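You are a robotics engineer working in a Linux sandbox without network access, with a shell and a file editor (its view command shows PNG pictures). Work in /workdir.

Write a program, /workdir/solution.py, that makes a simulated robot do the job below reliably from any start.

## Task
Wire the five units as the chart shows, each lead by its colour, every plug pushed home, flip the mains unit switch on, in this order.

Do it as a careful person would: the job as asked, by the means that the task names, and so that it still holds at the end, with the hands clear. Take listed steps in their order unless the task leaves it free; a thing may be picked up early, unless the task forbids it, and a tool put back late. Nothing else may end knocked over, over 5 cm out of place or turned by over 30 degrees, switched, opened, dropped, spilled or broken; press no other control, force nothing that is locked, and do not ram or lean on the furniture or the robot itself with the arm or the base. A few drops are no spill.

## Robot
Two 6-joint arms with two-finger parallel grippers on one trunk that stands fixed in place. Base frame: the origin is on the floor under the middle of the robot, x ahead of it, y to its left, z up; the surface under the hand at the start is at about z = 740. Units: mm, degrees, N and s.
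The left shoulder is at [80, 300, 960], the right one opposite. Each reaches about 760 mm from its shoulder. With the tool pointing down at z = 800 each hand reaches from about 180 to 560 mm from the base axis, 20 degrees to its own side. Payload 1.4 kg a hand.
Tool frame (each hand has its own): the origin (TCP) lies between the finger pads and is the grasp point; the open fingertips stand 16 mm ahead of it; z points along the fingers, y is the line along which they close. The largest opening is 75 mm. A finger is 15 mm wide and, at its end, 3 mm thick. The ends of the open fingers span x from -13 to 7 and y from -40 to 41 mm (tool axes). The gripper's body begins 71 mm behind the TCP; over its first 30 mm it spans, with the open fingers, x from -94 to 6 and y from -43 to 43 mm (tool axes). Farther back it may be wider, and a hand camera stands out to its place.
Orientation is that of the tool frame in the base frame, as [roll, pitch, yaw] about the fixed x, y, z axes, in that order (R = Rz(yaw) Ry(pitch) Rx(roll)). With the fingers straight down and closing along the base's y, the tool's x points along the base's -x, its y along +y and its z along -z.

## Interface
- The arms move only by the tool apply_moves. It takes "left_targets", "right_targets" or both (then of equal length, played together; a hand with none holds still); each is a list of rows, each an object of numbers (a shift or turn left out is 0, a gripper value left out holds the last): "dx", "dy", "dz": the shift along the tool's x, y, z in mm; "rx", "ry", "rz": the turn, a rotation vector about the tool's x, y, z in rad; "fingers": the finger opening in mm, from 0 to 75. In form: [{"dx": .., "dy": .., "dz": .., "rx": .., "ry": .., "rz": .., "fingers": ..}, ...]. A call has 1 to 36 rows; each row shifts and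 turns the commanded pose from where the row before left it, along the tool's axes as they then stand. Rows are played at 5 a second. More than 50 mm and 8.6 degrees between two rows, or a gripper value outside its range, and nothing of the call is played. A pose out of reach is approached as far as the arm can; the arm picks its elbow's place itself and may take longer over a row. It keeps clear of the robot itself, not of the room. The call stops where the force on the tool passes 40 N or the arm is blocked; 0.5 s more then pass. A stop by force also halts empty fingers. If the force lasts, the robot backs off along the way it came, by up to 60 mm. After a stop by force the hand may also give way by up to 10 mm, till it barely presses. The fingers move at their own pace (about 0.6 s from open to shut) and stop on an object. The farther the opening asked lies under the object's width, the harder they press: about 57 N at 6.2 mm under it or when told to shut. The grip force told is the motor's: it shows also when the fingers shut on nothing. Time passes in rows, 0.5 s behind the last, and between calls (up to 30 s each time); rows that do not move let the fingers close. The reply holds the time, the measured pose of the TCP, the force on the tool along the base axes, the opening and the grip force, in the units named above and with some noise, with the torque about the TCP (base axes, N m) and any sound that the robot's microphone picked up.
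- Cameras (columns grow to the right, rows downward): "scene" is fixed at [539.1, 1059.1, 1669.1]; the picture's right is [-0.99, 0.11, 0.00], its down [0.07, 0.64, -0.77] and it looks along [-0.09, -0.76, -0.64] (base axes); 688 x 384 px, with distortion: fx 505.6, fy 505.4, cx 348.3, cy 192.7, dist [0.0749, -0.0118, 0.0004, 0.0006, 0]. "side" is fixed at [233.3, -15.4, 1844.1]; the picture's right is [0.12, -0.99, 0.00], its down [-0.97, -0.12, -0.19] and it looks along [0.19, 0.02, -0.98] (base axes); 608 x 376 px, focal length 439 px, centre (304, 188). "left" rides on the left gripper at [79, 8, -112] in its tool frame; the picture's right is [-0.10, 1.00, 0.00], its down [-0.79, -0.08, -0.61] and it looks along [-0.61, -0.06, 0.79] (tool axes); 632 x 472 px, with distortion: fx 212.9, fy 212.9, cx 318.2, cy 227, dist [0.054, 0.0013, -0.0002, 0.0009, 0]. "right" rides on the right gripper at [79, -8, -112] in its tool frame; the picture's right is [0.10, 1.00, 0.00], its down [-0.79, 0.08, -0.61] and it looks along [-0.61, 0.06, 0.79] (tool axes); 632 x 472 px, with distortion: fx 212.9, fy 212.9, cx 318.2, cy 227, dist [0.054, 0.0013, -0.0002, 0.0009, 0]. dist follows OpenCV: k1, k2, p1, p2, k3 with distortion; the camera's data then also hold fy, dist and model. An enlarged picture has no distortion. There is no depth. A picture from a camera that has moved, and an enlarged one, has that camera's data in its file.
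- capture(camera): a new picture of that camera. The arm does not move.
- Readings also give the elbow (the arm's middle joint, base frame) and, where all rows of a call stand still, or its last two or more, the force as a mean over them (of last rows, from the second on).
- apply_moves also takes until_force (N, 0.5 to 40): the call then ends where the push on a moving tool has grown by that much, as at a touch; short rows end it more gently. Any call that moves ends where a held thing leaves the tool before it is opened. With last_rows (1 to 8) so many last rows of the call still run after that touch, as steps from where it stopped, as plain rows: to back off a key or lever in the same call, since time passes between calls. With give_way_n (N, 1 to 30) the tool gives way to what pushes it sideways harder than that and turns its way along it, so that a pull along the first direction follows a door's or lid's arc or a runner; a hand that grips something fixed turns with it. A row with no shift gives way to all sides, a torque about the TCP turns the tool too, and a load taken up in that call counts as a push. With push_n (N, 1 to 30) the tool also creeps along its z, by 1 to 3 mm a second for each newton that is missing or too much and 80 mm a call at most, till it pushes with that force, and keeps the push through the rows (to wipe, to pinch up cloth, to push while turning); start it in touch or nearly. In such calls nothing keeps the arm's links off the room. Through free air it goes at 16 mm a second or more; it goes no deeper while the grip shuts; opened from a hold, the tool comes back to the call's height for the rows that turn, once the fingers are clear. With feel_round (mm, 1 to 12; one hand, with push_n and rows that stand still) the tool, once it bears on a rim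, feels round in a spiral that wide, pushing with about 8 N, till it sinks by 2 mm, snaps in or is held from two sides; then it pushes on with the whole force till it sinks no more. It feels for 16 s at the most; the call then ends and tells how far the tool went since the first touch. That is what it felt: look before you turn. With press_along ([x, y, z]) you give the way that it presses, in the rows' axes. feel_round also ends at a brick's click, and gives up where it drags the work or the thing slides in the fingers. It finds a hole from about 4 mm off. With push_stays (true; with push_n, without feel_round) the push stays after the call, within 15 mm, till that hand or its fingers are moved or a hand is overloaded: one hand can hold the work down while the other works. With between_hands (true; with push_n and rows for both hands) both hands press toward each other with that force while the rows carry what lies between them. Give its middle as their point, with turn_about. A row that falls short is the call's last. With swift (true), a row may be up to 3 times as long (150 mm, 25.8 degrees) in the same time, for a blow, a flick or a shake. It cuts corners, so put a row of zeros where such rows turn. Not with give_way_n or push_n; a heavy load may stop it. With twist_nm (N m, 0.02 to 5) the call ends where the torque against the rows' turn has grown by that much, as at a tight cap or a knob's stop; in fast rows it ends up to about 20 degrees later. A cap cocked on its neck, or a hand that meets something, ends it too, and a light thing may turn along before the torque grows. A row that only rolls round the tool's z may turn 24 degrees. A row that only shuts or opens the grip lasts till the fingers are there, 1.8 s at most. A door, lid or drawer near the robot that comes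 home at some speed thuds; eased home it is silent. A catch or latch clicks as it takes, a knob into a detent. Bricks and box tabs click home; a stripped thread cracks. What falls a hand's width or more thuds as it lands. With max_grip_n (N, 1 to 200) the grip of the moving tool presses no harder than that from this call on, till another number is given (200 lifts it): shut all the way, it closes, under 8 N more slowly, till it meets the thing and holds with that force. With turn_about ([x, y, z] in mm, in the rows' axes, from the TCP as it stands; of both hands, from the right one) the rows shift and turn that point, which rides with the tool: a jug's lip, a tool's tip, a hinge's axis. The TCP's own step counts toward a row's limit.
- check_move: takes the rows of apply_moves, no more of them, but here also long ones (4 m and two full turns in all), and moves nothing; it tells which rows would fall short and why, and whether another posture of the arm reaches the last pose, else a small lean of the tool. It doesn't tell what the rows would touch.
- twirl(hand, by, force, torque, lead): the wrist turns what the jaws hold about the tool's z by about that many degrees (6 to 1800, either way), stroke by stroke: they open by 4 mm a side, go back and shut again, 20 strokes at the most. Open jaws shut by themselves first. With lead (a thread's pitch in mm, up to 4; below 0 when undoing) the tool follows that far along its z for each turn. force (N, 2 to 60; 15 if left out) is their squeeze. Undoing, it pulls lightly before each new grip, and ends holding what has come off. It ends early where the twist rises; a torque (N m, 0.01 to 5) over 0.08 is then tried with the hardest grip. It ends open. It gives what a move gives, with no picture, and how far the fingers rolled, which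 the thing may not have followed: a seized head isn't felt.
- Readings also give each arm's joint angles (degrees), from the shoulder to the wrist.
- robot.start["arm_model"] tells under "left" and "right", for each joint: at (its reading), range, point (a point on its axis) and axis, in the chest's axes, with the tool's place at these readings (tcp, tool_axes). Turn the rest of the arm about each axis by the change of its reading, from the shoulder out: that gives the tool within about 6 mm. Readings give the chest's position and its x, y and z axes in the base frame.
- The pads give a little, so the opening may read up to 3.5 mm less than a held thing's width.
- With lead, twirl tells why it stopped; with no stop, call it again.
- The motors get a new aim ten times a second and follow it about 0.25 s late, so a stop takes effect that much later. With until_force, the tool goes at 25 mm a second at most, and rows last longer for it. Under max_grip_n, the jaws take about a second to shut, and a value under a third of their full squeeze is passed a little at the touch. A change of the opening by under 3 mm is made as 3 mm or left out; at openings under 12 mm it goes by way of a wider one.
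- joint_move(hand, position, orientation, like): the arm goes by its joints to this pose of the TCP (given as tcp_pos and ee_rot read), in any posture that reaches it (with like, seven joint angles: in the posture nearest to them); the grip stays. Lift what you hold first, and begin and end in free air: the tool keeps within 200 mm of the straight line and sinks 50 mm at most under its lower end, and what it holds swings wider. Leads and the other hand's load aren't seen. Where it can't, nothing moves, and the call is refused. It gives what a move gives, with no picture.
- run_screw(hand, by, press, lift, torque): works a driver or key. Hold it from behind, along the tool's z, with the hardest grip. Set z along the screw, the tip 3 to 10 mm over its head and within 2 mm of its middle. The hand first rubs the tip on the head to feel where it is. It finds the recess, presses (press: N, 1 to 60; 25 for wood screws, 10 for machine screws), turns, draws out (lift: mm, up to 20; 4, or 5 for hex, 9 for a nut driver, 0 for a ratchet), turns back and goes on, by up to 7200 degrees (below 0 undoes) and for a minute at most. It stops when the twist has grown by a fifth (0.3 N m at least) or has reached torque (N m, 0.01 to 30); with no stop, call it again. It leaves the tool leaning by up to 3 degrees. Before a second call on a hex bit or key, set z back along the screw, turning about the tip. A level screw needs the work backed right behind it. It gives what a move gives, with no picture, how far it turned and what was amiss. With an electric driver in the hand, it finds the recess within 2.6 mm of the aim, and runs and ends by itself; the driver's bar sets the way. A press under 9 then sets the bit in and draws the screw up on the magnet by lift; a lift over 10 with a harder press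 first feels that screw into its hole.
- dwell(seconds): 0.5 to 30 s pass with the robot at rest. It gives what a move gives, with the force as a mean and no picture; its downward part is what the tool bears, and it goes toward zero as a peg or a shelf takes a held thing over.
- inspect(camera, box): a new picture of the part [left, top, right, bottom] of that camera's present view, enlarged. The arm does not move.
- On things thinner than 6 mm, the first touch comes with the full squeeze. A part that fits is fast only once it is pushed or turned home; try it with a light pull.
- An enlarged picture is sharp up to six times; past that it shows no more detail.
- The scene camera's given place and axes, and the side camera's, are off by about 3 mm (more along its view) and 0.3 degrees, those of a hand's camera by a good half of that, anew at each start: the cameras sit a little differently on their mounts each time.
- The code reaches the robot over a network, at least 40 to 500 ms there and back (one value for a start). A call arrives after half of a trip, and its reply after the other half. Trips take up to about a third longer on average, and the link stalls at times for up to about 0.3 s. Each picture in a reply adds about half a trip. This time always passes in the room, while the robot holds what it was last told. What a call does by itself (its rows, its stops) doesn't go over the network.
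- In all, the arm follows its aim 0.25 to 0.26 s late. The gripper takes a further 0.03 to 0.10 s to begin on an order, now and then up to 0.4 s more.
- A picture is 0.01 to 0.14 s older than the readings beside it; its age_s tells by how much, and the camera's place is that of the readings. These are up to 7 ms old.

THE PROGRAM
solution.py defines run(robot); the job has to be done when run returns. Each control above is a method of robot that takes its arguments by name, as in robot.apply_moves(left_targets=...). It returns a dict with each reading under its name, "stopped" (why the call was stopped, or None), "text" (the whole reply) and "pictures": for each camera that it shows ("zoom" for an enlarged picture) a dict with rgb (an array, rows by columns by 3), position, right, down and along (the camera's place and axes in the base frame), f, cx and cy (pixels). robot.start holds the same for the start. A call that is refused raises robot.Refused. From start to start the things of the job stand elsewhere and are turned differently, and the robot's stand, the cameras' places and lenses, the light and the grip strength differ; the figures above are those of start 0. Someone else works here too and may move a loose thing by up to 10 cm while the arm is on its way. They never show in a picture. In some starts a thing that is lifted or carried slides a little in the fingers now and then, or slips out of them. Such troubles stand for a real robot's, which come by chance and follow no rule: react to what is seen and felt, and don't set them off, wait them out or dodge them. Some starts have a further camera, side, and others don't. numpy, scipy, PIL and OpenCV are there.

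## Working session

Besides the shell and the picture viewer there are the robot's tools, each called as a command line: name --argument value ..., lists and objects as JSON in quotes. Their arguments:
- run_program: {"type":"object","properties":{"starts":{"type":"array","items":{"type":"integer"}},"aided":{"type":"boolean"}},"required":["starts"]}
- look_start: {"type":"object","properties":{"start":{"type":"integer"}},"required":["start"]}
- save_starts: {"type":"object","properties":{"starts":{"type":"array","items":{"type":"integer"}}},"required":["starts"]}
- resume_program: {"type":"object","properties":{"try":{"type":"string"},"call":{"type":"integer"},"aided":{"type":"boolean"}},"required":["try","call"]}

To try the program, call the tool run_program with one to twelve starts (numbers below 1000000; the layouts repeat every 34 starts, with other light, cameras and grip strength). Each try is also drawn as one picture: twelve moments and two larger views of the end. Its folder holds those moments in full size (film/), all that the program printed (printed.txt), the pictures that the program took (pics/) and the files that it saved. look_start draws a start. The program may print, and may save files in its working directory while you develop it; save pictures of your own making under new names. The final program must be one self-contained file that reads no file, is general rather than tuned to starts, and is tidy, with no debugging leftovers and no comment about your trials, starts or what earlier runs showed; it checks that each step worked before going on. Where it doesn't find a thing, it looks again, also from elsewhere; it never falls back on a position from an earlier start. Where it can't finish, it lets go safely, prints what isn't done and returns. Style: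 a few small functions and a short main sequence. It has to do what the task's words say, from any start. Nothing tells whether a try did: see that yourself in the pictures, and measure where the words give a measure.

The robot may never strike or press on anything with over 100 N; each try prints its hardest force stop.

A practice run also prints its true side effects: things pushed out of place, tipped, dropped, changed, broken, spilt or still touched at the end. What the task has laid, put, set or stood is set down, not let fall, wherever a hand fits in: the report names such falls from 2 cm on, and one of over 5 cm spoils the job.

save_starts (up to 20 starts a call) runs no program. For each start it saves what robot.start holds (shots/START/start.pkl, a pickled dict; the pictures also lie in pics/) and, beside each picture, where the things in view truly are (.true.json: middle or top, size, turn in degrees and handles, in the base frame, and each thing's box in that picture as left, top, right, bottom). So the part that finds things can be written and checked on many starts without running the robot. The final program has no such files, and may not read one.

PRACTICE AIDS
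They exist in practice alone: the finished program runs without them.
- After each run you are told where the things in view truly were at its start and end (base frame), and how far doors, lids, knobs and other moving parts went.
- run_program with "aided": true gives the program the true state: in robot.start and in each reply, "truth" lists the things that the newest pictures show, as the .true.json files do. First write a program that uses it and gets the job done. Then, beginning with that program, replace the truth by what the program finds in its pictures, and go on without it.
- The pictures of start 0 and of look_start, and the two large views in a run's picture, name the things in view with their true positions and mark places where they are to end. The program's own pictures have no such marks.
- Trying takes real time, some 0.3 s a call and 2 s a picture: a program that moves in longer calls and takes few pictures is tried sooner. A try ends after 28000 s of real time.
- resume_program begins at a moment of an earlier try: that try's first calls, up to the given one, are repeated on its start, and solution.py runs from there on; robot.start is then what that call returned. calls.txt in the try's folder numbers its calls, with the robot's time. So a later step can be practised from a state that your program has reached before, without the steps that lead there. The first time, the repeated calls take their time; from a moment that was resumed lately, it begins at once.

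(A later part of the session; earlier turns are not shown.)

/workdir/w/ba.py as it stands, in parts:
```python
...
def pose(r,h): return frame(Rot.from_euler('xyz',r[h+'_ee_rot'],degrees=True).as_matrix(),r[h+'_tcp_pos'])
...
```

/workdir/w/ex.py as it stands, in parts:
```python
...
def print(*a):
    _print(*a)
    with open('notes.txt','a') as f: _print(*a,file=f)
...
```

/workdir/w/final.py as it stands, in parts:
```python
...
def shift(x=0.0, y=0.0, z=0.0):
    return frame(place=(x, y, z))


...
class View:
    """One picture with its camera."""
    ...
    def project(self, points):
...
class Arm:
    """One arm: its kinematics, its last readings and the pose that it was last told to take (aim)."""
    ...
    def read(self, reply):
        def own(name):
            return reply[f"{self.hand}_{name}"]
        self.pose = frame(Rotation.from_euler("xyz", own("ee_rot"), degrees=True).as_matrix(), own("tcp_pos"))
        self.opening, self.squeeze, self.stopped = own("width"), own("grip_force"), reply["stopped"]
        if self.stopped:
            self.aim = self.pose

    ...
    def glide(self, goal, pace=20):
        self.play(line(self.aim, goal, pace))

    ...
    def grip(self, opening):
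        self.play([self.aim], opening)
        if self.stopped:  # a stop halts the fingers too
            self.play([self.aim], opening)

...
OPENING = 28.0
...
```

```bash
cd /workdir && cat src/d_find.py; sed -n 1,200p src/c_arm.py
```

```text
# ---------------------------------------------------------------- finding things

def flat_poses(places):
    """Poses on the table from rows of x, y and heading."""
    poses = np.tile(shift(z=TABLE), (len(places), 1, 1))
    poses[:, :3, :3] = Rotation.from_euler("z", places[:, 2:], degrees=True).as_matrix()
    poses[:, :2, 3] = places[:, :2]
    return poses


def guess_row(views):
    """The row's pose at which the units' colours fit the pictures best."""
    likes = [{colour: likeness(view.rgb, colour) for colour in CHART} for view in views]
    best = np.array([520.0, 0, 0])
    for span in ((160, 200, 20), (20, 25, 4), (5, 6, 1.5)):
        places = best + corners(*(np.linspace(-1, 1, count) for count in (17, 17, 7))) * span
        poses, score = flat_poses(places), 0
        for y, width, depth, top, colour in UNITS.values():
            across, fill = y + np.linspace(-0.47, 0.47, 5) * width, np.array([0.06, 0.5, 0.94])
            points = np.r_[corners(fill * depth, across, [top]), corners([0], across, fill * top)]
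            for view, like in zip(views, likes):
                pixels = view.project(apply_all(poses, points))
                score = score + np.sqrt(0.05 + (sample(like[colour], pixels) * view.shows(pixels)).mean(1))
        best = places[score.argmax()]
    return flat_poses(best[None])[0]


def sight_row(views, expected, origin=(0, 0, 0), filled=(), doubt=10):
    """Where a hand camera sees the row's point that is expected at this pose, and the share of edges that match.

    The first view is the whole picture, the others are enlarged parts. The camera may be turned by some degrees
    against its reading, and the row may be off by the doubt (mm)."""
    view, shape, spread = views[0], row_shape(origin, filled), (15, 15, 15, 3, 3, 3)
    edges = shape(apply(inv(expected), view.eye))[0]
    edges = edges[view.shows(view.project(apply(expected, edges))).any(1)][::2]
    best = expected, 0.0
    for attempt in range(1, 5) if len(edges) > 8 else ():
        pivot = frame(view.pose[:3, :3], view.eye + (expected[:3, 3] - view.eye) * 0.3)
        scatter = np.array([doubt, doubt, doubt, 3, 3, 3]) * (0.7 + 0.3 * attempt)
        pose = search(view, edges, expected, pivot, scatter, (3.5, 2.5, 1.8, 1.2))
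        for reaches in ((6, 4, 3), (5, 3, 2)):
            pose, share = fit_edges([view], shape, pose, pose, spread, reaches)
        best = max(best, (pose, share), key=lambda fit: fit[1])
        if best[1] > 0.88:
            break
    return fit_edges(views, shape, best[0], best[0], spread, (4, 3, 2))


def sight_plug(view, colour, expected, scatter, blurs):
    """Where a close view shows a plug that is expected at this pose, and the share of its edges that match.

    It may lie rolled onto a corner. The blurs (mm) say how coarsely the search begins and how it goes on."""
    shape, scale, fits = plug_shape(colour), view.f[0] / norm(expected[:3, 3] - view.eye), []
    for roll in (0, 45 if colour == "blue" else 22.5):
        start = expected @ turn(x=roll)
        edges = shape(apply(inv(start), view.eye))[0]
        pose = search(view, edges, start, start, scatter, scale * np.array(blurs), colour)
        fits.append(fit_edges([view], shape, pose, start, scatter, (6, 4, 3, 3)))
    fits = [fit for fit in fits if slant(view, fit[0]) > 0.6 * slant(view, expected)]
    return max(fits, key=lambda fit: fit[1], default=(expected, 0.0))


def lead_fan(view, colour, plug, end, height):
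    """Points on arcs about one end of a lying plug, in its frame, and how much each looks like its lead."""
    fan = np.multiply.outer(np.arange(16, 32, 5), np.exp(1j * np.linspace(-0.7, 0.7, 29)))
    points = np.stack([end * (SHOULDER + fan.real), fan.imag, np.full(fan.shape, height)], -1)
    return points, sample(cv2.GaussianBlur(likeness(view.rgb, colour), (0, 0), 3), view.project(apply(plug, points)))


def lies_reversed(view, colour, plug):
    """Whether the view shows a lead at the end of the plug where this pose has its pin, and none at the other."""
    front, back = (np.mean(like.max(1) - np.percentile(like, 20, axis=1))
                   for _, like in (lead_fan(view, colour, plug, end, -1) for end in (1, -1)))
    note("  lead", round(float(front), 2), round(float(back), 2))
    return front > 0.6 and back < 0.25


def lead_aside(view, colour, plug):
    """How far to the side the lead has curved some way behind its plug."""
    points, like = lead_fan(view, colour, plug, -1, -4)
    note("  aside", round(np.average(points[-1, :, 1], weights=like[-1] ** 2 + 1e-3), 1))
    return np.average(points[-1, :, 1], weights=like[-1] ** 2 + 1e-3)


def plug_colour(view, plug):
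    """The colour of a plug that is seen from behind, however deep in the hand's shade."""
    pixels = view.project(apply(plug, corners([-SHOULDER], np.arange(-4, 5), np.arange(-4, 5))))[None]
    rgb = np.median(sample(view.rgb.astype(np.float32), pixels), 1, keepdims=True)
    hue, tint, _ = cv2.cvtColor(rgb / 255, cv2.COLOR_RGB2HSV)[0, 0]
    return min(HUES, key=lambda colour: abs((hue - HUES[colour][0] + 180) % 360 - 180)) if tint > 0.48 else "white"


MAP_STEP = 2.0
MAP = np.stack(np.broadcast_arrays(*np.ogrid[150:680:MAP_STEP, -560:560:MAP_STEP], TABLE + 8), -1)


def colour_maps(views):
    """The table from above: how much each place looks like each lead's colour."""
    layers = np.zeros(MAP.shape[:2] + (len(CHART) + 1,), np.float32)
    for view in views:
        pixels = view.project(MAP)
        shown = view.shows(pixels)
        for k, image in enumerate([likeness(view.rgb, colour) for colour in CHART] + [view.tone.min(-1)]):
            layers[shown, k] = sample(cv2.GaussianBlur(image, (0, 0), 0.6), pixels)[shown]
    maps = dict(zip(CHART, np.moveaxis(layers, -1, 0).copy()))
    disc = cv2.getStructuringElement(cv2.MORPH_ELLIPSE, (13, 13))
    brighter = cv2.morphologyEx(layers[..., -1], cv2.MORPH_TOPHAT, disc)
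    maps["white"] *= np.clip(brighter / 0.25 - 0.4, 0, 1)  # not the table's sheen
    return maps


def map_pixels(points):
    return (points[..., 1::-1] - MAP[0, 0, 1::-1]) / MAP_STEP


def crossed_leads(maps, loose):
    """The colours of the leads that another loose lead lies across, so that its map shows them cut in two."""
    parts = {}
    for colour, pose in loose:
        labels = cv2.connectedComponents((maps[colour] > 0.45).astype(np.uint8), connectivity=4)[1]
        cells = map_pixels(apply(pose, corners((-18, -9, 0), [0], [0]))).round()
        on_plug = sample(labels.astype(np.float32), cells[None])
        parts[colour] = np.maximum(parts.get(colour, 0), labels * np.isin(labels, on_plug))
    beside = {colour: cv2.dilate((part > 0).astype(np.uint8), np.ones((5, 5))) > 0 for colour, part in parts.items()}
    cuts = {(upper, lower) for upper, lower in itertools.permutations(parts, 2)
            if len(set(parts[lower][beside[upper]]) - {0}) > 1}
    return {lower for upper, lower in cuts if (lower, upper) not in cuts}


def stencils(angle):
    """Averaging masks about a plug's middle: its body, its boot, and the places round it that lack its colour."""
    a, b = (np.mgrid[-20:21, -20:21] * MAP_STEP)
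    x, y = a * np.cos(angle) + b * np.sin(angle), b * np.cos(angle) - a * np.sin(angle)
    zones = [(x, -11, 11, y, -5, 5), (x, -26, -14, y, -2, 2), (x, -12, 12, y, 10, 15), (x, -12, 12, y, -15, -10),
             (x, 19, 32, abs(y), -1, 8), (x, -30, -19, abs(y), 6, 11)]
    masks = [np.clip(np.minimum.reduce([u - u0, u1 - u, v - v0, v1 - v]) / MAP_STEP + 0.5, 0, 1)
             for u, u0, u1, v, v0, v1 in zones]
    return [(mask / mask.sum()).astype(np.float32) for mask in masks]


HEADINGS = np.arange(-180, 180, 10)
STENCILS = np.array([stencils(np.radians(angle)) for angle in HEADINGS])


def plug_candidates(image, others):
    """The places of a colour map that could be a plug, as (score, pose). Other leads may lie across it."""
    cells = np.argwhere((cv2.blur(image, (5, 5)) > 0.35) & (cv2.blur(image, (19, 19)) < 0.7))
    own, other = (np.lib.stride_tricks.sliding_window_view(np.pad(layer, 20), (41, 41))[tuple(cells.T)]
                  for layer in (image, np.minimum(others, 1 - image)))
    body, boot, *around = np.tensordot(STENCILS, own, ((2, 3), (1, 2))).transpose(1, 2, 0)
    body_covered, boot_covered = np.tensordot(STENCILS[:, :2], other, ((2, 3), (1, 2))).transpose(1, 2, 0)
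    body, boot = body + 0.6 * body_covered, boot + 0.5 * boot_covered
    scores = body + 0.6 * np.minimum(boot, body) - 0.6 * np.max(around, 0) - np.mean(around, 0)
    return [(score.max(), shift(*MAP[tuple(cell)][:2], TABLE + RADIUS) @ turn(z=HEADINGS[score.argmax()]))
            for cell, score in zip(cells, scores) if score.max() > 0.8]


def stretches(image, count):
    """Some straight stretches of the lead on a colour map, picked by chance, each as the pose of its middle."""
    found = []
    for cell in RANDOM.permutation(np.argwhere((image > 0.6) & (cv2.blur(image, (7, 7)) < 0.5)))[:count]:
        poses = flat_poses(corners(*MAP[tuple(cell)][:2, None], HEADINGS)) @ shift(z=RADIUS)
        along = sample(image, map_pixels(apply_all(poses, corners(np.arange(-14, 15, 2), [0], [0])))).mean(1)
        found += [pose for pose, score in zip(poses, along) if score > max(0.6, along.max() - 1e-3)]
    return found


def best_plugs(candidates, count):
    """The best candidates that lie apart."""
    found = []
    for score, pose in sorted(candidates, key=lambda candidate: -candidate[0]):
        if len(found) < count and all(apart(pose, other) > 22 for _, other in found):
            found.append((score, pose))
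    return found


# ---------------------------------------------------------------- the arms

JOINTS = [0, 1, 3, 4, 5, 6]
STIFFNESS = np.array([80, 80, 80, 10, 10, 10]) * 1e3  # N mm for each radian
SHAKE = np.radians([0.9, 1.6, -1.3, 1.6, 1.3, 1.3])  # frees every joint from its friction
MOST_SAG = np.array([10, 20, 10, 0.04, 0.04, 0.04])


class Trouble(Exception):
    """A step did not work out."""


class Arm:
    """One arm: its kinematics, its last readings and the pose that it was last told to take (aim)."""

    def __init__(self, robot, hand):
        self.robot, self.hand, self.side = robot, hand, 1 if hand == "left" else -1
        model, chest = robot.start["arm_model"][hand], np.array(robot.start["chest position"])
        self.rest = np.radians(model["at"])[JOINTS]
        self.low, self.high = np.radians(model["range"])[JOINTS].T
        self.points = np.array(model["point"])[JOINTS] + chest
        self.axes = np.array([axis / norm(axis) for axis in np.array(model["axis"])[JOINTS]])
        self.rest_pose = frame(rotm(rotv(np.array(model["tool_axes"]).T)), model["tcp"] + chest)
        wrist = self.points[5] + self.axes[5] * ((self.points[4] - self.points[5]) @ self.axes[5])
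        self.wrist = apply(inv(self.rest_pose), wrist)
        self.links = norm(np.diff([*self.points[1:4], wrist], axis=0), axis=1)
        self.zero = 0
        self.zero = self.rest - self.inverse(self.rest_pose)
        self.sounds = set()
        self.read(robot.start)
        self.aim, self.sag = self.pose, np.zeros(6)
        self.camera = View(robot.start["pictures"][hand])  # in the tool's frame
        self.camera.move(inv(self.pose))

    def forward(self, angles):
        """The tool's pose at these joint angles, and the Jacobian."""
        pose, axes, points = np.eye(4), [], []
        for axis, point, angle in zip(self.axes, self.points, angles - self.rest):
            axes.append(pose[:3, :3] @ axis)
            points.append(apply(pose, point))
            rotation = rotm(axis * angle)
            pose = pose @ frame(rotation, point - rotation @ point)
        pose = pose @ self.rest_pose
        return pose, np.c_[np.cross(axes, pose[:3, 3] - points), axes].T

    def inverse(self, poses):
        """The joint angles for one pose or many, whatever the joints' limits."""
        x, y, z = (poses[..., :3, :3] @ self.wrist + poses[..., :3, 3] - self.points[0]).T
        yaw = np.arctan2(y, x)
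        hand = Rotation.from_rotvec(np.multiply.outer(yaw, (0, 0, -1))).as_matrix() @ poses[..., :3, :3] @ DOWN
        pitch, swing, roll = Rotation.from_matrix(hand).as_euler("YXZ").T
        (upper, fore, drop), shoulder = self.links, self.points[1] - self.points[0]
        out = np.hypot(x, y) - norm(shoulder[:2]) + drop * np.sin(pitch)
        up = z - shoulder[2] + drop * np.cos(pitch)
        bend = np.arccos(np.clip((out ** 2 + up ** 2 - upper ** 2 - fore ** 2) / (2 * upper * fore), -1, 1))
        lean = np.arctan2(out, up) - np.arctan2(fore * np.sin(bend), upper + fore * np.cos(bend))
        yaw, swing, roll = yaw * self.side, swing * self.side, roll * self.side
        return np.stack([-yaw, lean, bend, pitch - lean - bend, swing, roll], -1) + self.zero

    def leeway(self, poses):
        """For each pose, by how many degrees the joints stay off their limits and the elbow off being straight."""
        angles = self.inverse(poses)
        room = np.minimum(angles - self.low - np.radians([0, 0, 28, 0, 12, 0]), self.high - angles)
        return np.degrees(room.min(-1))

    def read(self, reply):
        def own(name):
            return reply[f"{self.hand}_{name}"]
        self.pose = frame(Rotation.from_euler("xyz", own("ee_rot"), degrees=True).as_matrix(), own("tcp_pos"))
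        self.opening, self.squeeze, self.stopped = own("width"), own("grip_force"), reply["stopped"]
        note_reply(self, reply)
        if self.stopped:
            self.aim = self.pose

    def held_back(self, most):
        """Whether the last move was stopped, or left the tool that far beside its aim."""
        return self.stopped or norm((self.aim - self.pose)[:2, 3]) > most

    def call(self, control, **arguments):
        """Use a control of the robot, and listen for a plug that snaps home or pops out."""
        try:
            reply = getattr(self.robot, control)(**arguments)
        except self.robot.Refused as refusal:
            raise Trouble(f"{control} was refused ({refusal})") from refusal
        heard = " ".join(text for text in reply["text"].splitlines() if text.startswith("heard"))
        self.sounds |= {sound for sound in ("snap", "pop") if sound in heard}
        return reply

    def travel(self, goal):
        """Go through free air, by the joints or else straight."""
        euler = Rotation.from_matrix(goal[:3, :3]).as_euler("xyz", degrees=True)
        self.sag = np.zeros(6)
        try:
            reply = self.call("joint_move", hand=self.hand, position=goal[:3, 3].tolist(), orientation=euler.tolist())
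        except Trouble:
            note("REFUSED")
            return self.glide(goal, 30)
        self.aim = goal
        self.read(reply)

    def play(self, poses, fingers=None, swift=False):
        """Go through these poses, five a second, with more between those that lie far apart."""
        poses = through([self.aim, *poses], 135 if swift else 45)
        for first in range(0, len(poses), 36):
            part = [self.aim, *poses[first:first + 36]]
            rows = [dict(zip(("dx", "dy", "dz", "rx", "ry", "rz"), gap(inv(a) @ b, np.eye(4)).tolist()))
                    for a, b in zip(part, part[1:])]
            if fingers is not None:
                rows[0]["fingers"] = fingers
            reply = self.call("apply_moves", swift=swift, **{self.hand + "_targets": rows})
            self.aim = part[-1]
            self.read(reply)
            if self.stopped:
                return

    def glide(self, goal, pace=20):
        self.play(line(self.aim, goal, pace))

    def settle(self, goal, fingers=None):
        """Come to rest at the goal, allowing for how far the last rests fell short."""
        aim = moved(goal, self.sag)
        self.play(line(self.aim, aim, 15) + self.shake([aim] * 12, 1.0, 0.3) + [aim], fingers)
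        self.sag = np.clip(self.sag + 0.7 * gap(goal, self.pose), -MOST_SAG, MOST_SAG)

    def grip(self, opening):
        self.play([self.aim], opening)
        if self.stopped:  # a stop halts the fingers too
            self.play([self.aim], opening)

    def bent(self, pose, change):
        """The pose with the joints turned by that much."""
        angles = self.inverse(pose)
        return self.forward(angles + change)[0] @ inv(self.forward(angles)[0]) @ pose

    def shake(self, poses, first, last):
        """These poses with every joint swung to and fro, so that friction holds none aside."""
        sizes = np.linspace(first, last, len(poses)) * (-1) ** np.arange(len(poses))
        return [self.bent(pose, SHAKE * size) for pose, size in zip(poses, sizes)]

    def pressing(self, pose, point, force, torque):
        """The aim at which the soft joints, with the tool held at this pose, load its point with force and torque."""
        load = np.r_[force, torque + np.cross(pose[:3, :3] @ point, force)]
        return self.bent(pose, self.forward(self.inverse(pose))[1].T @ load / STIFFNESS)

    def look(self):
        return View(self.call("capture", camera=self.hand)["pictures"][self.hand])

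    def zoom(self, point, times):
        """An enlarged picture about that point."""
        half = self.camera.size / times / 2
        pixel = np.clip(self.camera.project(apply(inv(self.pose), point)), half, self.camera.size - half)
        box = np.r_[pixel - half, pixel + half].round().astype(int).tolist()
        return View(self.call("inspect", camera=self.hand, box=box)["pictures"]["zoom"])

    def hide_in(self, *views):
        for view, part in itertools.product(views, hand_parts(self.opening)):
            view.hide(apply(self.pose, part))


def line(start, goal, pace):
    """Poses along the straight way, no farther apart than the pace (mm)."""
    way = gap(goal, start)
    count = int(max(norm(way[:3]) / pace, norm(way[3:]) / min(pace / 100, max(pace, 45) / 345))) + 1
    return [moved(start, way * (k + 1) / count) for k in range(count)]


def through(stops, pace):
    return [pose for a, b in zip(stops, stops[1:]) for pose in line(a, b, pace)]


def moved(pose, way):
    """The pose after a shift and a turn about its own origin, along the outer axes."""
    return frame(rotm(way[3:]) @ pose[:3, :3], pose[:3, 3] + way[:3])
```

```bash
cd /workdir && cat > w/pv.py <<'EOF'
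# pv.py run first last [step] : the whole hand pictures of a run without logs
import sys,glob,os,cv2,numpy as np,json
run=sys.argv[1]; a,b=int(sys.argv[2]),int(sys.argv[3]); cam=sys.argv[4] if len(sys.argv)>4 else 'right'
fs=[f for f in glob.glob(f'runs/{run}/pics/*_{cam}.png') if a<=int(os.path.basename(f).split('_')[0])<=b]
fs.sort(key=lambda f:int(os.path.basename(f).split('_')[0]))
out=[]
for f in fs:
    j=json.load(open(f[:-3]+'json')); out.append((int(os.path.basename(f).split('_')[0]),np.round(j['position']).astype(int).tolist()))
print(out)
EOF
python3 w/pv.py 030_start116 0 700 right; python3 w/pv.py 030_start116 0 700 left
```

```text
[(0, [315, -310, 999]), (8, [161, -218, 1110]), (14, [161, -218, 1110]), (21, [240, -131, 1086]), (69, [161, -218, 1107]), (108, [161, -217, 1109]), (160, [162, -218, 1107]), (178, [314, -266, 824]), (181, [340, -266, 826]), (209, [160, -219, 1108]), (228, [299, -361, 808]), (231, [326, -360, 791]), (251, [160, -218, 1108]), (277, [162, -218, 1110]), (296, [330, -222, 813]), (299, [361, -222, 817]), (318, [161, -219, 1108]), (358, [162, -218, 1107]), (377, [337, 79, 824]), (380, [365, 74, 830]), (395, [163, -216, 1110]), (418, [330, -96, 825]), (421, [354, -97, 816]), (437, [160, -217, 1110]), (477, [162, -218, 1107]), (500, [160, -217, 1107]), (509, [239, -133, 1085]), (515, [159, -399, 1100]), (521, [288, -270, 1063]), (539, [162, -218, 1111]), (546, [240, -131, 1086]), (552, [160, -399, 1099]), (561, [288, -269, 1063]), (590, [163, -218, 1110]), (597, [239, -133, 1085]), (606, [160, -399, 1100]), (613, [288, -270, 1063]), (619, [163, -217, 1110]), (622, [239, -133, 1086]), (631, [160, -399, 1100]), (637, [289, -269, 1063]), (640, [163, -218, 1110]), (646, [240, -132, 1086]), (655, [160, -400, 1099]), (661, [288, -269, 1064]),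 (664, [164, -218, 1111]), (670, [239, -132, 1085]), (679, [160, -399, 1100]), (686, [288, -269, 1063]), (692, [163, -218, 1110]), (695, [239, -133, 1085])]
[(0, [318, 311, 998]), (3, [162, 218, 1110]), (11, [161, 218, 1110]), (18, [240, 132, 1086]), (43, [330, 142, 820]), (47, [355, 140, 818]), (66, [158, 218, 1108]), (88, [331, 225, 822]), (91, [349, 228, 824]), (113, [160, 219, 1108]), (156, [160, 218, 1110]), (205, [160, 218, 1110]), (246, [160, 218, 1110]), (273, [160, 218, 1110]), (314, [160, 218, 1110]), (336, [336, -32, 823]), (339, [355, -29, 825]), (355, [161, 217, 1110]), (398, [160, 218, 1107]), (440, [162, 218, 1107]), (474, [160, 218, 1112]), (503, [162, 218, 1108]), (506, [240, 132, 1086]), (512, [159, 399, 1100]), (518, [289, 269, 1063]), (543, [162, 217, 1110]), (549, [239, 132, 1085]), (555, [159, 398, 1100]), (558, [288, 269, 1064]), (594, [161, 217, 1111]), (600, [240, 132, 1086]), (603, [161, 399, 1100]), (609, [289, 270, 1063]), (616, [163, 217, 1111]), (625, [240, 132, 1086]), (628, [160, 399, 1100]), (634, [289, 269, 1063]), (643, [163, 217, 1111]), (649, [240, 132, 1086]), (652, [160, 399, 1100]), (658, [288, 269, 1064]), (667, [161, 218, 1111]), (673, [239, 132, 1086]), (676, [160, 399, 1100]), (683, [289, 268, 1064]), (689, [162, 217, 1111]), (698, [240, 131, 1085])]
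```

```bash
cd /workdir && cat > w/pm.py <<'EOF'
# pm.py run cols width name.. : montage of pictures of a run, turned upright
import sys,cv2,numpy as np,glob
run,cols,w=sys.argv[1],int(sys.argv[2]),int(sys.argv[3]); ims=[]
for n in sys.argv[4:]:
    f=glob.glob(f'runs/{run}/pics/{int(n):03d}_*.png')[0]; im=cv2.imread(f)[::-1,::-1]
    im=(255*(im/255)**.7).astype(np.uint8)
    im=cv2.resize(im,(w,w*3//4),interpolation=cv2.INTER_AREA); cv2.putText(im,n,(3,14),0,.5,(0,255,255),1,cv2.LINE_AA); ims.append(im)
while len(ims)%cols: ims.append(ims[0]*0)
cv2.imwrite('w/m.png',np.vstack([np.hstack(ims[i:i+cols]) for i in range(0,len(ims),cols)]))
EOF
python3 w/pm.py 030_start116 4 400 15 70 109 161 210 252 278 319 359 396 438 478
```

```text
(no output)
```

View /workdir/w/m.png

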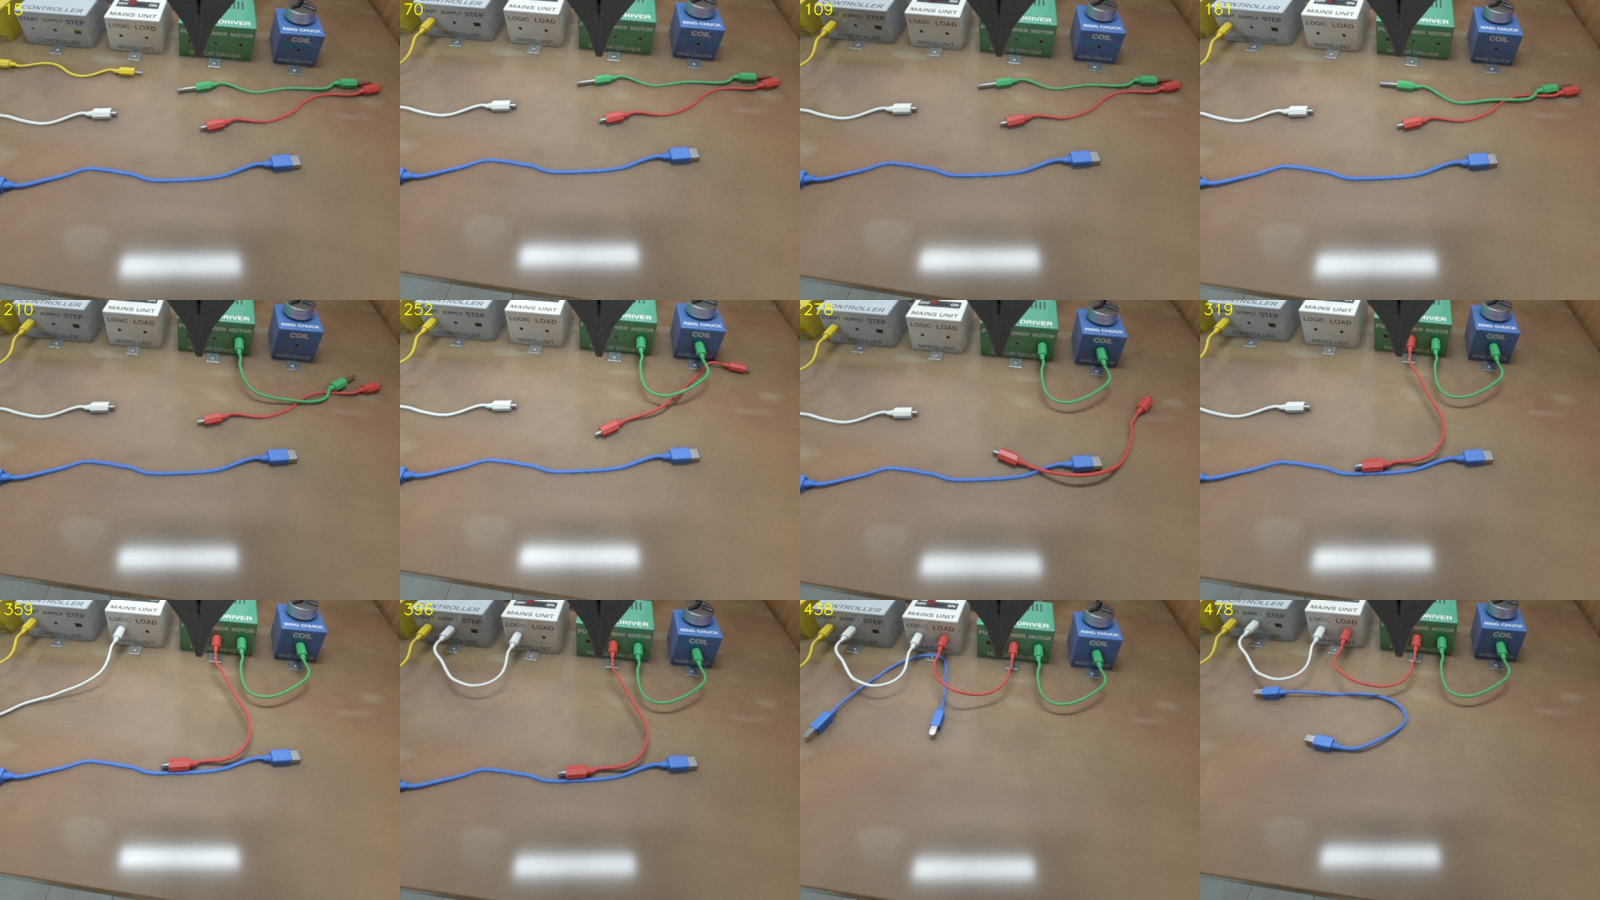

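```bash
cd /workdir && sed -n 474,545p runs/030_start116/calls.txt | tr '\n' ';' | sed 's/apply_moves/am/g; s/joint_move/jm/g'; echo; ls runs/030_start116/pics | grep png | awk -F_ '$1>=474 && $1<=545' | tr '\n' ' '; python3 w/pm.py 030_start116 4 400 $(ls runs/030_start116/pics | grep png | awk -F_ '$1>=477 && $1<=510 {print $1}' | head -16)
```

```text
474 784.3 s jm;475 788.5 s am;476 788.5 s inspect;477 794.9 s am;478 794.9 s inspect;479 800.8 s am;480 801.9 s am;481 802.9 s am;482 804.5 s am;483 805.3 s am;484 806.0 s am;485 806.8 s am;486 808.4 s am;487 809.4 s am;488 810.5 s jm;489 810.5 s capture;490 810.6 s inspect;491 812.5 s jm;492 813.5 s am;493 813.5 s capture;494 813.7 s inspect;495 815.5 s jm;496 815.6 s capture;497 815.7 s inspect;498 817.4 s jm;499 817.5 s capture;500 817.6 s inspect;501 819.8 s jm;502 819.8 s capture;503 819.9 s inspect;504 822.0 s jm;505 822.0 s capture;506 822.2 s inspect;507 823.9 s jm;508 824.0 s capture;509 824.1 s inspect;510 825.8 s jm;511 825.9 s capture;512 826.0 s inspect;513 827.8 s jm;514 832.0 s am;515 832.0 s inspect;516 838.5 s am;517 838.6 s inspect;518 845.0 s am;519 848.8 s am;520 851.0 s am;521 852.0 s am;522 853.0 s am;523 854.6 s am;524 858.5 s am;525 858.6 s inspect;526 865.4 s am;527 865.5 s inspect;528 870.4 s am;529 872.0 s am;530 872.9 s am;531 873.9 s am;532 875.5 s am;533 876.2 s am;534 877.0 s am;535 877.9 s am;536 879.4 s am;537 880.4 s am;538 881.5 s jm;539 881.6 s capture;540 881.7 s inspect;541 883.6 s jm;542 884.7 s am;543 884.7 s capture;544 884.9 s inspect;545 886.7 s jm;
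474_left.png 475_zoom.png 477_right.png 478_zoom.png 482_zoom.png 484_zoom.png 500_right.png 501_zoom.png 503_left.png 504_zoom.png 506_left.png 507_zoom.png 509_right.png 510_zoom.png 512_left.png 513_zoom.png 515_right.png 516_zoom.png 518_left.png 519_zoom.png 521_right.png 522_zoom.png 525_zoom.png 527_zoom.png 539_right.png 540_zoom.png 543_left.png 544_zoom.png 
```

View /workdir/w/m.png

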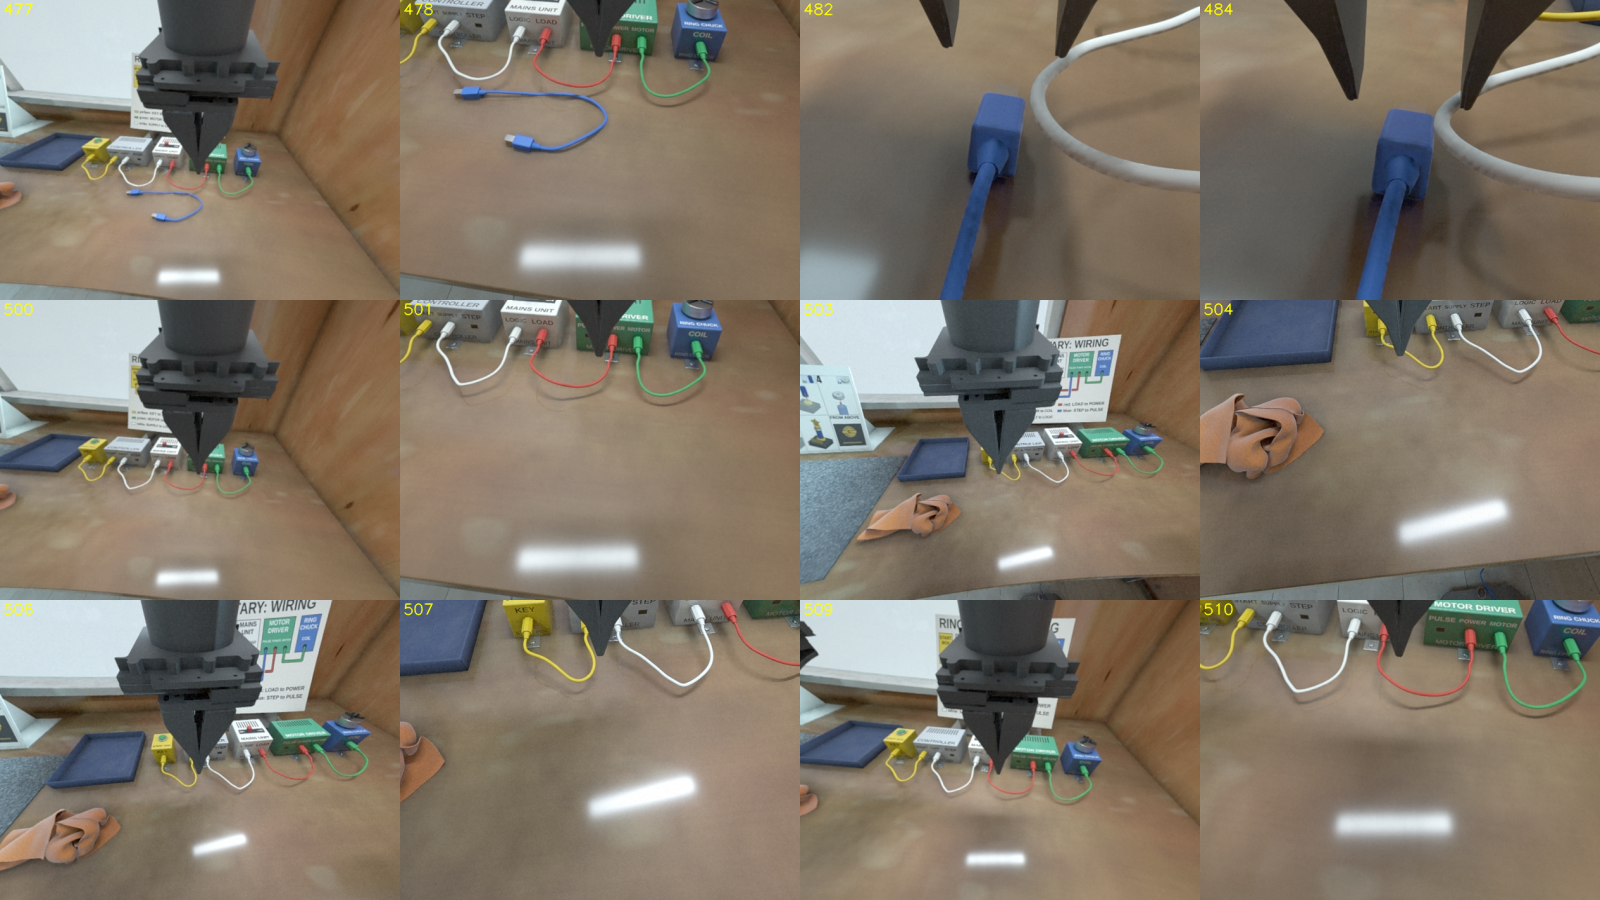

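```bash
cd /workdir && python3 - <<'EOF'
import glob,os
calls=[l.split() for l in open('runs/030_start116/calls.txt')]
pc=[c for c in calls if c[-1] in('capture','inspect')]
pics=sorted({int(os.path.basename(f).split('_')[0]) for f in glob.glob('runs/030_start116/pics/*.png')}-{0})
print(len(pc),len(pics))
m={int(c[0]):p for c,p in zip(pc,pics)}
for c in calls[395:470]:
    print(c[0],c[1],c[-1][:7],m.get(int(c[0]),''),end=' | ')
EOF
echo; cat w/rs.py; cat w/mk.sh; ls src; cat src/*er* 2>/dev/null | head -60
```

```text
660 660
396 676.1 joint_m  | 397 677.7 joint_m  | 398 681.9 apply_m  | 399 681.9 inspect 445 | 400 686.5 apply_m  | 401 686.5 inspect 447 | 402 690.9 apply_m  | 403 691.9 apply_m  | 404 693.3 apply_m  | 405 694.9 apply_m  | 406 698.5 apply_m  | 407 698.5 inspect 454 | 408 702.9 apply_m  | 409 702.9 inspect 456 | 410 707.6 apply_m  | 411 711.4 apply_m  | 412 712.4 apply_m  | 413 714.5 apply_m  | 414 716.1 apply_m  | 415 717.7 apply_m  | 416 719.3 apply_m  | 417 720.8 apply_m  | 418 722.4 apply_m  | 419 723.4 apply_m  | 420 725.8 apply_m  | 421 727.1 apply_m  | 422 728.7 apply_m  | 423 729.7 apply_m  | 424 731.4 joint_m  | 425 732.3 apply_m  | 426 732.5 capture 474 | 427 732.6 inspect 475 | 428 734.6 joint_m  | 429 734.7 capture 477 | 430 734.8 inspect 478 | 431 736.8 joint_m  | 432 738.1 joint_m  | 433 742.2 apply_m  | 434 742.3 inspect 482 | 435 746.9 apply_m  | 436 746.9 inspect 484 | 437 750.3 apply_m  | 438 751.2 apply_m  | 439 752.1 joint_m  | 440 753.6 apply_m  | 441 755.2 apply_m  | 442 756.8 apply_m  | 443 758.2 apply_m  | 444 760.3 apply_m  | 445 761.3 apply_m  | 446 762.7 apply_m  | 447 764.2 apply_m  | 448 765.2 apply_m  | 449 766.5 joint_m  | 450 767.5 apply_m  | 451 767.5 capture 500 | 452 767.6 inspect 501 | 453 769.6 joint_m  | 454 769.7 capture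 503 | 455 769.8 inspect 504 | 456 771.6 joint_m  | 457 771.7 capture 506 | 458 771.8 inspect 507 | 459 773.6 joint_m  | 460 773.7 capture 509 | 461 773.8 inspect 510 | 462 775.9 joint_m  | 463 776.0 capture 512 | 464 776.1 inspect 513 | 465 778.3 joint_m  | 466 778.4 capture 515 | 467 778.6 inspect 516 | 468 780.4 joint_m  | 469 780.5 capture 518 | 470 780.6 inspect 519 | 
from dv import *
# rs.py run call : state for resuming the whole program from that call
run,idx=sys.argv[1],int(sys.argv[2]); L=loadlog(run); A={}
for i,l,arm in aims(L[:idx+1]): A[arm.hand]=arm.aim
t=next(l['tag'] for l in L[idx+1:] if l['tag'][:1]==('survey',))
pickle.dump(dict(start=L[0]['reply'],aims=A,filled=t[1],row=t[2]),open('w/state.pkl','wb')); print(t[1],L[idx]['tag'][:1],L[idx+1]['tag'][:1])
open('w/er.py','w').write(open('w/ej.py').read()+'''
def main(robot):
    global LIMIT
    P=pickle.load(open('/workdir/w/state.pkl','rb'))
    class F: start=P['start']
    arms=[Arm(F,h) for h in('left','right')]
    for arm in arms: arm.robot=robot; arm.read(robot.start); arm.aim=P['aims'][arm.hand]
    bench=Bench(P['row']); bench.filled=set(P['filled']); bench.latched=set(P['filled'])
    '''+(sys.argv[3] if len(sys.argv)>3 else '')+'''
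    try: wire(bench,arms)
    except Trouble as t: print(t)
''')
cd /workdir; cat src/*.py w/dev.py w/$1.py > solution.py; python3 -m pyflakes solution.py 2>/dev/null | head; python3 -c "import ast;ast.parse(open('solution.py').read())"
a_geo.py
b_view.py
c_arm.py
d_find.py
e_plan.py
f_job.py
```

```bash
cd /workdir && cat w/dev.py w/ej.py; cat w/dv.py; cat w/fin.py; cat w/ed.py
```

```text
import time, pickle
np.set_printoptions(precision=2,suppress=True,linewidth=200)
LOG=[]
def d6(v): return np.asarray(v)*[1,1,1,57.3,57.3,57.3]
class Logged:
    """records every call"""
    def __init__(s,robot): s.r=robot; s.start=robot.start; s.Refused=robot.Refused; s.tag=''
    def __getattr__(s,n):
        def f(**k):
            r=getattr(s.r,n)(**k); c=dict(r)
            c['pictures']=pack(r)
            LOG.append(dict(call=n,args=k,tag=s.tag,reply=c))
            return r
        return f
def pack(r): return {k:{**v,'rgb':cv2.imencode('.jpg',v['rgb'],[1,97,cv2.IMWRITE_JPEG_SAMPLING_FACTOR,cv2.IMWRITE_JPEG_SAMPLING_FACTOR_444])[1]} for k,v in r.get('pictures',{}).items()}
def save_log(robot):
    pickle.dump([dict(call='start',args={},tag='',reply={**robot.start,'pictures':pack(robot.start)})]+LOG,open('log.pkl','wb'))
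def extra(r):
    return ' | '.join(l for l in r['text'].split('\n') if not l.startswith(('left','right','chest','clock')))
def show(tag,a):
    print(len(LOG),tag,a.reply['clock'],a.pose[:3,3],a.reply[a.hand+'_ee_rot'],'F',a.force,a.reply[a.hand+'_wrist_torque'],a.opening,a.stopped or '',extra(a.reply))
def run(robot):
    robot=Logged(robot); t0=time.time()
    try: main(robot)
    finally: save_log(robot); print('real',round(time.time()-t0))


def clock():
    return next((l['reply']['clock'] for l in LOG[::-1] if 'clock' in l['reply']),0)
def note(*a):
    with open('notes.txt','a') as f: _print(len(LOG),'t%.0f'%clock(),*[str(x).replace('np.float64','').replace('np.float32','') for x in a],file=f)
_print=print
def print(*a):
    _print(*a)
    with open('notes.txt','a') as f: _print(*a,file=f)
def tag(arm,*a): arm.robot.tag=a
def true_plugs(things):
    out=[]
    for t in things:
        if t['name'].endswith(' plug'):
            c=t['name'].split()[0]; P=frame(rotm([0,0,np.radians(t['yaw']+90)]),t['centre'])@shift(t['size'][2]/2-PIN[c]-13); out.append((c,P,t))
    return out
def note_survey(bench,arms,found):
    T=[p for l in LOG[-8:] for p in true_plugs(l['reply'].get('truth',[]) or []) if l['tag'][:1]==('survey',)]
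    s=''
    for c in CHART:
        for k,(score,P) in enumerate(best_plugs(found[c],len(bench.free(c))+1)):
            s+=' %s%s(%.0f,%.0f|%.0f %.2f'%('' if k<len(bench.free(c)) else '~',c[0],*P[:2,3],heading(P),score)
            m=[Q for n,Q,t in T if n==c]
            if m and k<len(bench.free(c)):
                Q=min(m,key=lambda Q:apart(P,Q)); e=d6(gap(P,Q))
                if norm(e[:2])>10 or abs(e[5])>15 or abs(e[2])>3: s+=' !%.0f,%.0f,%.0f|%.0f'%(*e[:3],e[5])
            s+=')'
    note('survey',s)
def note_fit(bench,arm,colour,socket,mouth,held,plug,ps,share):
    T=[t for c,P,t in true_plugs(LOG[-1]['reply'].get('truth',[]) or []) if c==colour and t['centre'][2]>760]
    T=sorted(T,key=lambda t:abs(t['centre'][1]-bench.mouth(socket)[1,3]))[:1]
    note('fit',round(ps,2),round(share,2),'tip',d6(gap(inv(mouth)@plug@shift(13+PIN[colour]),np.eye(4))).round(1),'dheld',d6(gap(inv(held)@inv(arm.pose)@plug,np.eye(4))).round(1),[(t['centre'],t['yaw'],t['tilt']) for t in T])
def note_reply(arm,reply): arm.force=np.array(reply[arm.hand+'_ft_force']); arm.reply=reply
def note_step(s):
    note("==",s.colour,s.plug[:2,3],round(heading(s.plug)),s.socket,s.arm.hand,d6(gap(s.grip@inv(frame(DOWN)),np.eye(4)))[3:],"" if s.spot is None else (s.spot[:2,3],round(heading(s.spot)),'LEAD'*int(by_lead(s.grip))+' TUG'*s.tug))
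import sys; sys.path.insert(0,'/workdir/w')
from pio import *; from mont import mont; from tr import truth
np.set_printoptions(precision=2,suppress=True,linewidth=200)
for f in sorted(glob.glob('/workdir/src/*.py')): exec(compile(open(f).read(),f,'exec'))
def note(*a): pass
tag=note_reply=note_step=note_fit=note_survey=note
def rpose(r,h): return frame(Rotation.from_euler('xyz',r[h+'_ee_rot'],degrees=True).as_matrix(),r[h+'_tcp_pos'])
def d6(v): return np.asarray(v)*[1,1,1,57.3,57.3,57.3]
def draw(view,items,box=None,sc=1,text=''):
    im=cv2.resize(view.rgb[...,::-1],None,fx=sc,fy=sc,interpolation=cv2.INTER_CUBIC); im=(255*(im/255)**.8).astype(np.uint8)
    for shape,X,col in items:
        E,_=shape(apply(inv(X),view.eye)); P=apply(X,E); uv=view.project(P); uv=uv[view.shows(uv).all(1)]
        for a,b in (uv+.5)*sc-.5: cv2.line(im,tuple((a*16).astype(int).tolist()),tuple((b*16).astype(int).tolist()),col,1,cv2.LINE_AA,4)
    if box is not None: im=im[int(box[1]*sc):int(box[3]*sc),int(box[0]*sc):int(box[2]*sc)].copy()
    cv2.putText(im,text,(3,14),0,.5,(0,255,255),1,cv2.LINE_AA)
    return im
def views(L):
    last={}
    for i,l in enumerate(L):
        r=l['reply']
        if 'left_tcp_pos' in r: last=r
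        if l['call'] in('capture','inspect'):
            h=l['args']['camera']; v=View(list(r['pictures'].values())[0]); v.i=i; v.tag=l['tag']; v.call=l['call']; v.hand=h; v.truth=r.get('truth'); v.last=last
            if h in('left','right'):
                v.tool=rpose(last,h); v.width=last[h+'_width']
            yield v
def mask(v):
    for p in hand_parts(v.width): v.hide(apply(v.tool,p))
    return v
def true_plug(t):
    c=t['name'].split()[0]
    return frame(rotm([0,0,np.radians(t['yaw']+90)]),t['centre'])@turn(y=90-t["tilt"])@shift(t['size'][2]/2-PIN[c]-13)
def true_row(L):
    for l in L:
        for t in l['reply'].get('truth') or []:
            if 'switch' in t['name'] and t['now']<.5: return shift(t['centre'][0]-45,t['centre'][1]-8.5,740)
def fits(L):
    V=list(views(L))
    for a,b in zip(V,V[1:]):
        if a.tag and a.tag[0]=='fit' and a.call=='capture' and b.call=='inspect': yield a,b
class Fake:
    def __init__(s,L): s.start=L[0]['reply']
def aims(L):
    """yields (i, call, hand, aim, pose, arm) for each move"""
    R=Fake(L); arms={h:Arm(R,h) for h in('left','right')}
    for i,l in enumerate(L):
        a=l['args']; r=l['reply']
        if l['call']=='joint_move': h=a['hand']; arms[h].aim=frame(Rotation.from_euler('xyz',a['orientation'],degrees=True).as_matrix(),a['position'])
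        elif l['call']=='apply_moves':
            h='left' if 'left_targets' in a else 'right'
            for row in a[h+'_targets']: arms[h].aim=arms[h].aim@nudge(np.array([row.get(k,0) for k in('dx','dy','dz','rx','ry','rz')],float))
        else: continue
        arms[h].read(r); yield i,l,arms[h]
import glob,re,ast
s=''.join(open(f).read() for f in sorted(glob.glob('/workdir/src/*.py')))
s=''.join(l for l in s.splitlines(True) if not re.match(r'\s+(note\w*|tag)\(',l)).replace('def main(robot):','def run(robot):')
s=re.sub(r'\n{4,}','\n\n\n',s)
assert not re.search(r'\b(note\w*|tag|d6|truth)\(',s); ast.parse(s)
open('/workdir/w/final.py','w').write(s)
print(len(s.splitlines()),'lines; longest',max(map(len,s.splitlines())))
import re
def sub(f,a,b):
    f='/workdir/src/'+f+'.py' if '/' not in f else f
    s=open(f).read(); assert s.count(a)==1,(f,a,s.count(a)); open(f,'w').write(s.replace(a,b))
def put(f,name,new):
    """replace a top-level def or a method"""
    f='/workdir/src/'+f+'.py' if '/' not in f else f
    s=open(f).read(); m=re.search(r'^( *)def '+name+r'\(.*\n(?:(?:\1 +.*)?\n)*',s,re.M); assert m,name
    old=m.group(0); tail=old[len(old.rstrip('\n')):]
    open(f,'w').write(s[:m.start()]+new.strip('\n')+tail+s[m.end():])
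```

save_starts --starts '[116]'

```text
shots/116: start.pkl, pics/000_scene.true.json, pics/000_right.true.json, pics/000_left.true.json, pics/000_side.true.json
```

```bash
cd /workdir && cat src/a_geo.py | head -150; grep -n "def " src/b_view.py
```

```text
"""Wire the five units as the chart shows, push every plug home, then switch the mains unit on.

The hand cameras find the row of units and the loose plugs. Each plug is gripped, lined up with its socket by sight,
felt in and pushed till it snaps. The arms are soft and their readings are off, so close work goes by what one
picture shows of plug and socket together. Lengths are in mm, forces in N, and poses are 4 x 4 matrices.
"""
import itertools
from collections import Counter, namedtuple

import cv2
import numpy as np
from scipy.spatial.transform import Rotation

# ---------------------------------------------------------------- the things

TABLE = 740.0
# The row's frame: origin on the table under the middle of the mains unit's front, x into the units.
# name: (middle y, width, depth, height, colour)
UNITS = {"start box": (279.8, 60, 70, 73, "yellow"),
         "controller": (150, 135, 90, 78, "white"),
         "mains unit": (0, 100, 110, 78, "white"),
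         "motor driver": (-150, 135, 90, 78, "green"),
         "ring chuck": (-294.8, 75, 75, 73, "blue")}
SOCKET_Z = 40.0
SOCKETS = {"KEY": 279.8, "START": 194, "SUPPLY": 150, "STEP": 106, "LOGIC": 24.2, "LOAD": -24.2,
           "PULSE": -106, "POWER": -150, "MOTOR": -194, "COIL": -294.8}
CHART = {"yellow": ("KEY", "START"), "green": ("MOTOR", "COIL"), "white": ("SUPPLY", "LOGIC"),
         "red": ("LOAD", "POWER"), "blue": ("STEP", "PULSE")}
# A plug's frame: origin in the middle of its body, x along the pin, z up.
PIN = {"yellow": 14.0, "green": 30.0, "white": 10.0, "red": 10.0, "blue": 13.0}
BORE = {"yellow": 2.17, "green": 3.52, "white": 3.15, "red": 3.15, "blue": (6.4, 4.4)}
SHOULDER, BOOT, RADIUS = 13.0, 10.0, 7.0
HUES = {"yellow": (56, 17), "green": (142, 32), "red": (354, 18), "blue": (222, 22)}  # middle and width, degrees

# ---------------------------------------------------------------- geometry

DOWN = np.diag([-1.0, 1.0, -1.0])
RANDOM = np.random.default_rng(0)
inv, norm = np.linalg.inv, np.linalg.norm


def rotm(vector):
    return cv2.Rodrigues(np.array(vector, float))[0]


def rotv(matrix):
    return Rotation.from_matrix(matrix).as_rotvec()


def frame(rotation=np.eye(3), place=(0, 0, 0)):
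    pose = np.eye(4)
    pose[:3, :3], pose[:3, 3] = rotation, place
    return pose


def shift(x=0.0, y=0.0, z=0.0):
    return frame(place=(x, y, z))


def turn(x=0.0, y=0.0, z=0.0):
    return frame(rotm(np.radians([x, y, z])))


def nudge(step):
    """The pose of a shift (mm) and a rotation vector (rad), or the poses of many."""
    poses = np.tile(np.eye(4), step.shape[:-1] + (1, 1))
    poses[..., :3, :3], poses[..., :3, 3] = Rotation.from_rotvec(step[..., 3:]).as_matrix(), step[..., :3]
    return poses


def gap(goal, pose):
    """Shift and rotation vector from pose to goal, along the outer axes."""
    return np.r_[goal[:3, 3] - pose[:3, 3], rotv(goal[:3, :3] @ pose[:3, :3].T)]


def apply(pose, points):
    return np.asarray(points, float) @ pose[:3, :3].T + pose[:3, 3]


def apply_all(poses, points):
    return np.moveaxis(np.tensordot(poses[:, :3], np.insert(points, 3, 1, -1), (2, -1)), 1, -1)


def apart(pose, other):
    return norm(pose[:3, 3] - other[:3, 3])


def heading(pose):
    return np.degrees(np.arctan2(pose[1, 0], pose[0, 0]))


def unrolled(pose):
    """The pose turned about its x till its y lies nearest to the outer y."""
    return pose @ turn(x=np.degrees(np.arctan2(pose[1, 2], pose[1, 1])))


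def corners(*spans):
    return np.array(list(itertools.product(*spans)), float)


def pieces(a, b, length, trim=0.0):
    """The line from a to b, shortened at both ends and cut into pieces of about that length."""
    a, b = np.asarray(a, float), np.asarray(b, float)
    full = norm(b - a)
    at = np.linspace(trim, full - trim, max(1, round((full - 2 * trim) / length)) + 1)
    points = a + (b - a) * at[:, None] / full
    return np.stack([points[:-1], points[1:]], 1)


6:    def __init__(self, picture):
18:    def move(self, by):
22:    def project(self, points):
31:    def hide(self, points):
36:    def shows(self, pixels):
42:def sample(image, pixels):
48:def find_edges(view, ends, reach):
65:def fit_edges(views, shape, start, prior, spread, reaches):
85:        def misfit(trial):
100:def likeness(rgb, colour):
111:def edge_scores(view, edges, poses, blur, colour=None):
131:def slant(view, poses):
137:def search(view, edges, start, pivot, scatter, blurs, colour=None, count=2500):
153:def unit_edges(name):
183:def seated_boxes(filled):
187:def row_shape(origin, filled):
189:    def shape(eye):
202:def plug_ring(colour, x, inset=0.0):
214:def plug_shape(colour):
220:    def shape(eye):
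244:def hand_parts(opening):
```

```bash
cd /workdir && cp -r src src_keep_v030 2>/dev/null; cat > w/e444.py <<'EOF'
exec(open('/workdir/w/ej.py').read())
def main(robot):
    class F: start=pickle.load(open('/workdir/shots/116/start.pkl','rb'))
    arms=[Arm(F,h) for h in('left','right')]
    for arm in arms: arm.robot=robot; arm.read(robot.start); arm.aim=arm.pose
    for arm in arms: print(arm.hand,arm.pose[:3,3],arm.opening,arm.squeeze,arm.pose[:3,:3].round(2).tolist())
    arm=arms[1]
    S=View(F.start['pictures']['scene']); D=View(F.start['pictures']['side'])
    def pic(t):
        for n,V in(('scene',S),('side',D)):
            p=V.project(arm.pose[:3,3]); h=V.size/8
            p=np.clip(p,h,V.size-h); r=robot.inspect(camera=n,box=np.r_[p-h,p+h].round().astype(int).tolist())
        r=robot.capture(camera='right')
        print(t,arm.pose[:3,3],[(x['name'],x['centre']) for x in r.get('truth',[]) if 'blue' in x['name']])
    pic('held')
    arm.aim=shift(z=-5)@arm.aim
    arm.grip(OPENING); pic('open')
    arm.glide(arm.aim @ shift(z=-35), 10); pic('back')
    arm.glide(shift(0, 0, 50) @ arm.aim, 12); pic('up1')
    arm.glide(shift(0, 0, 55) @ arm.aim, 30); pic('up2')
EOF
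sh w/mk.sh e444
```

```text
(no output)
```

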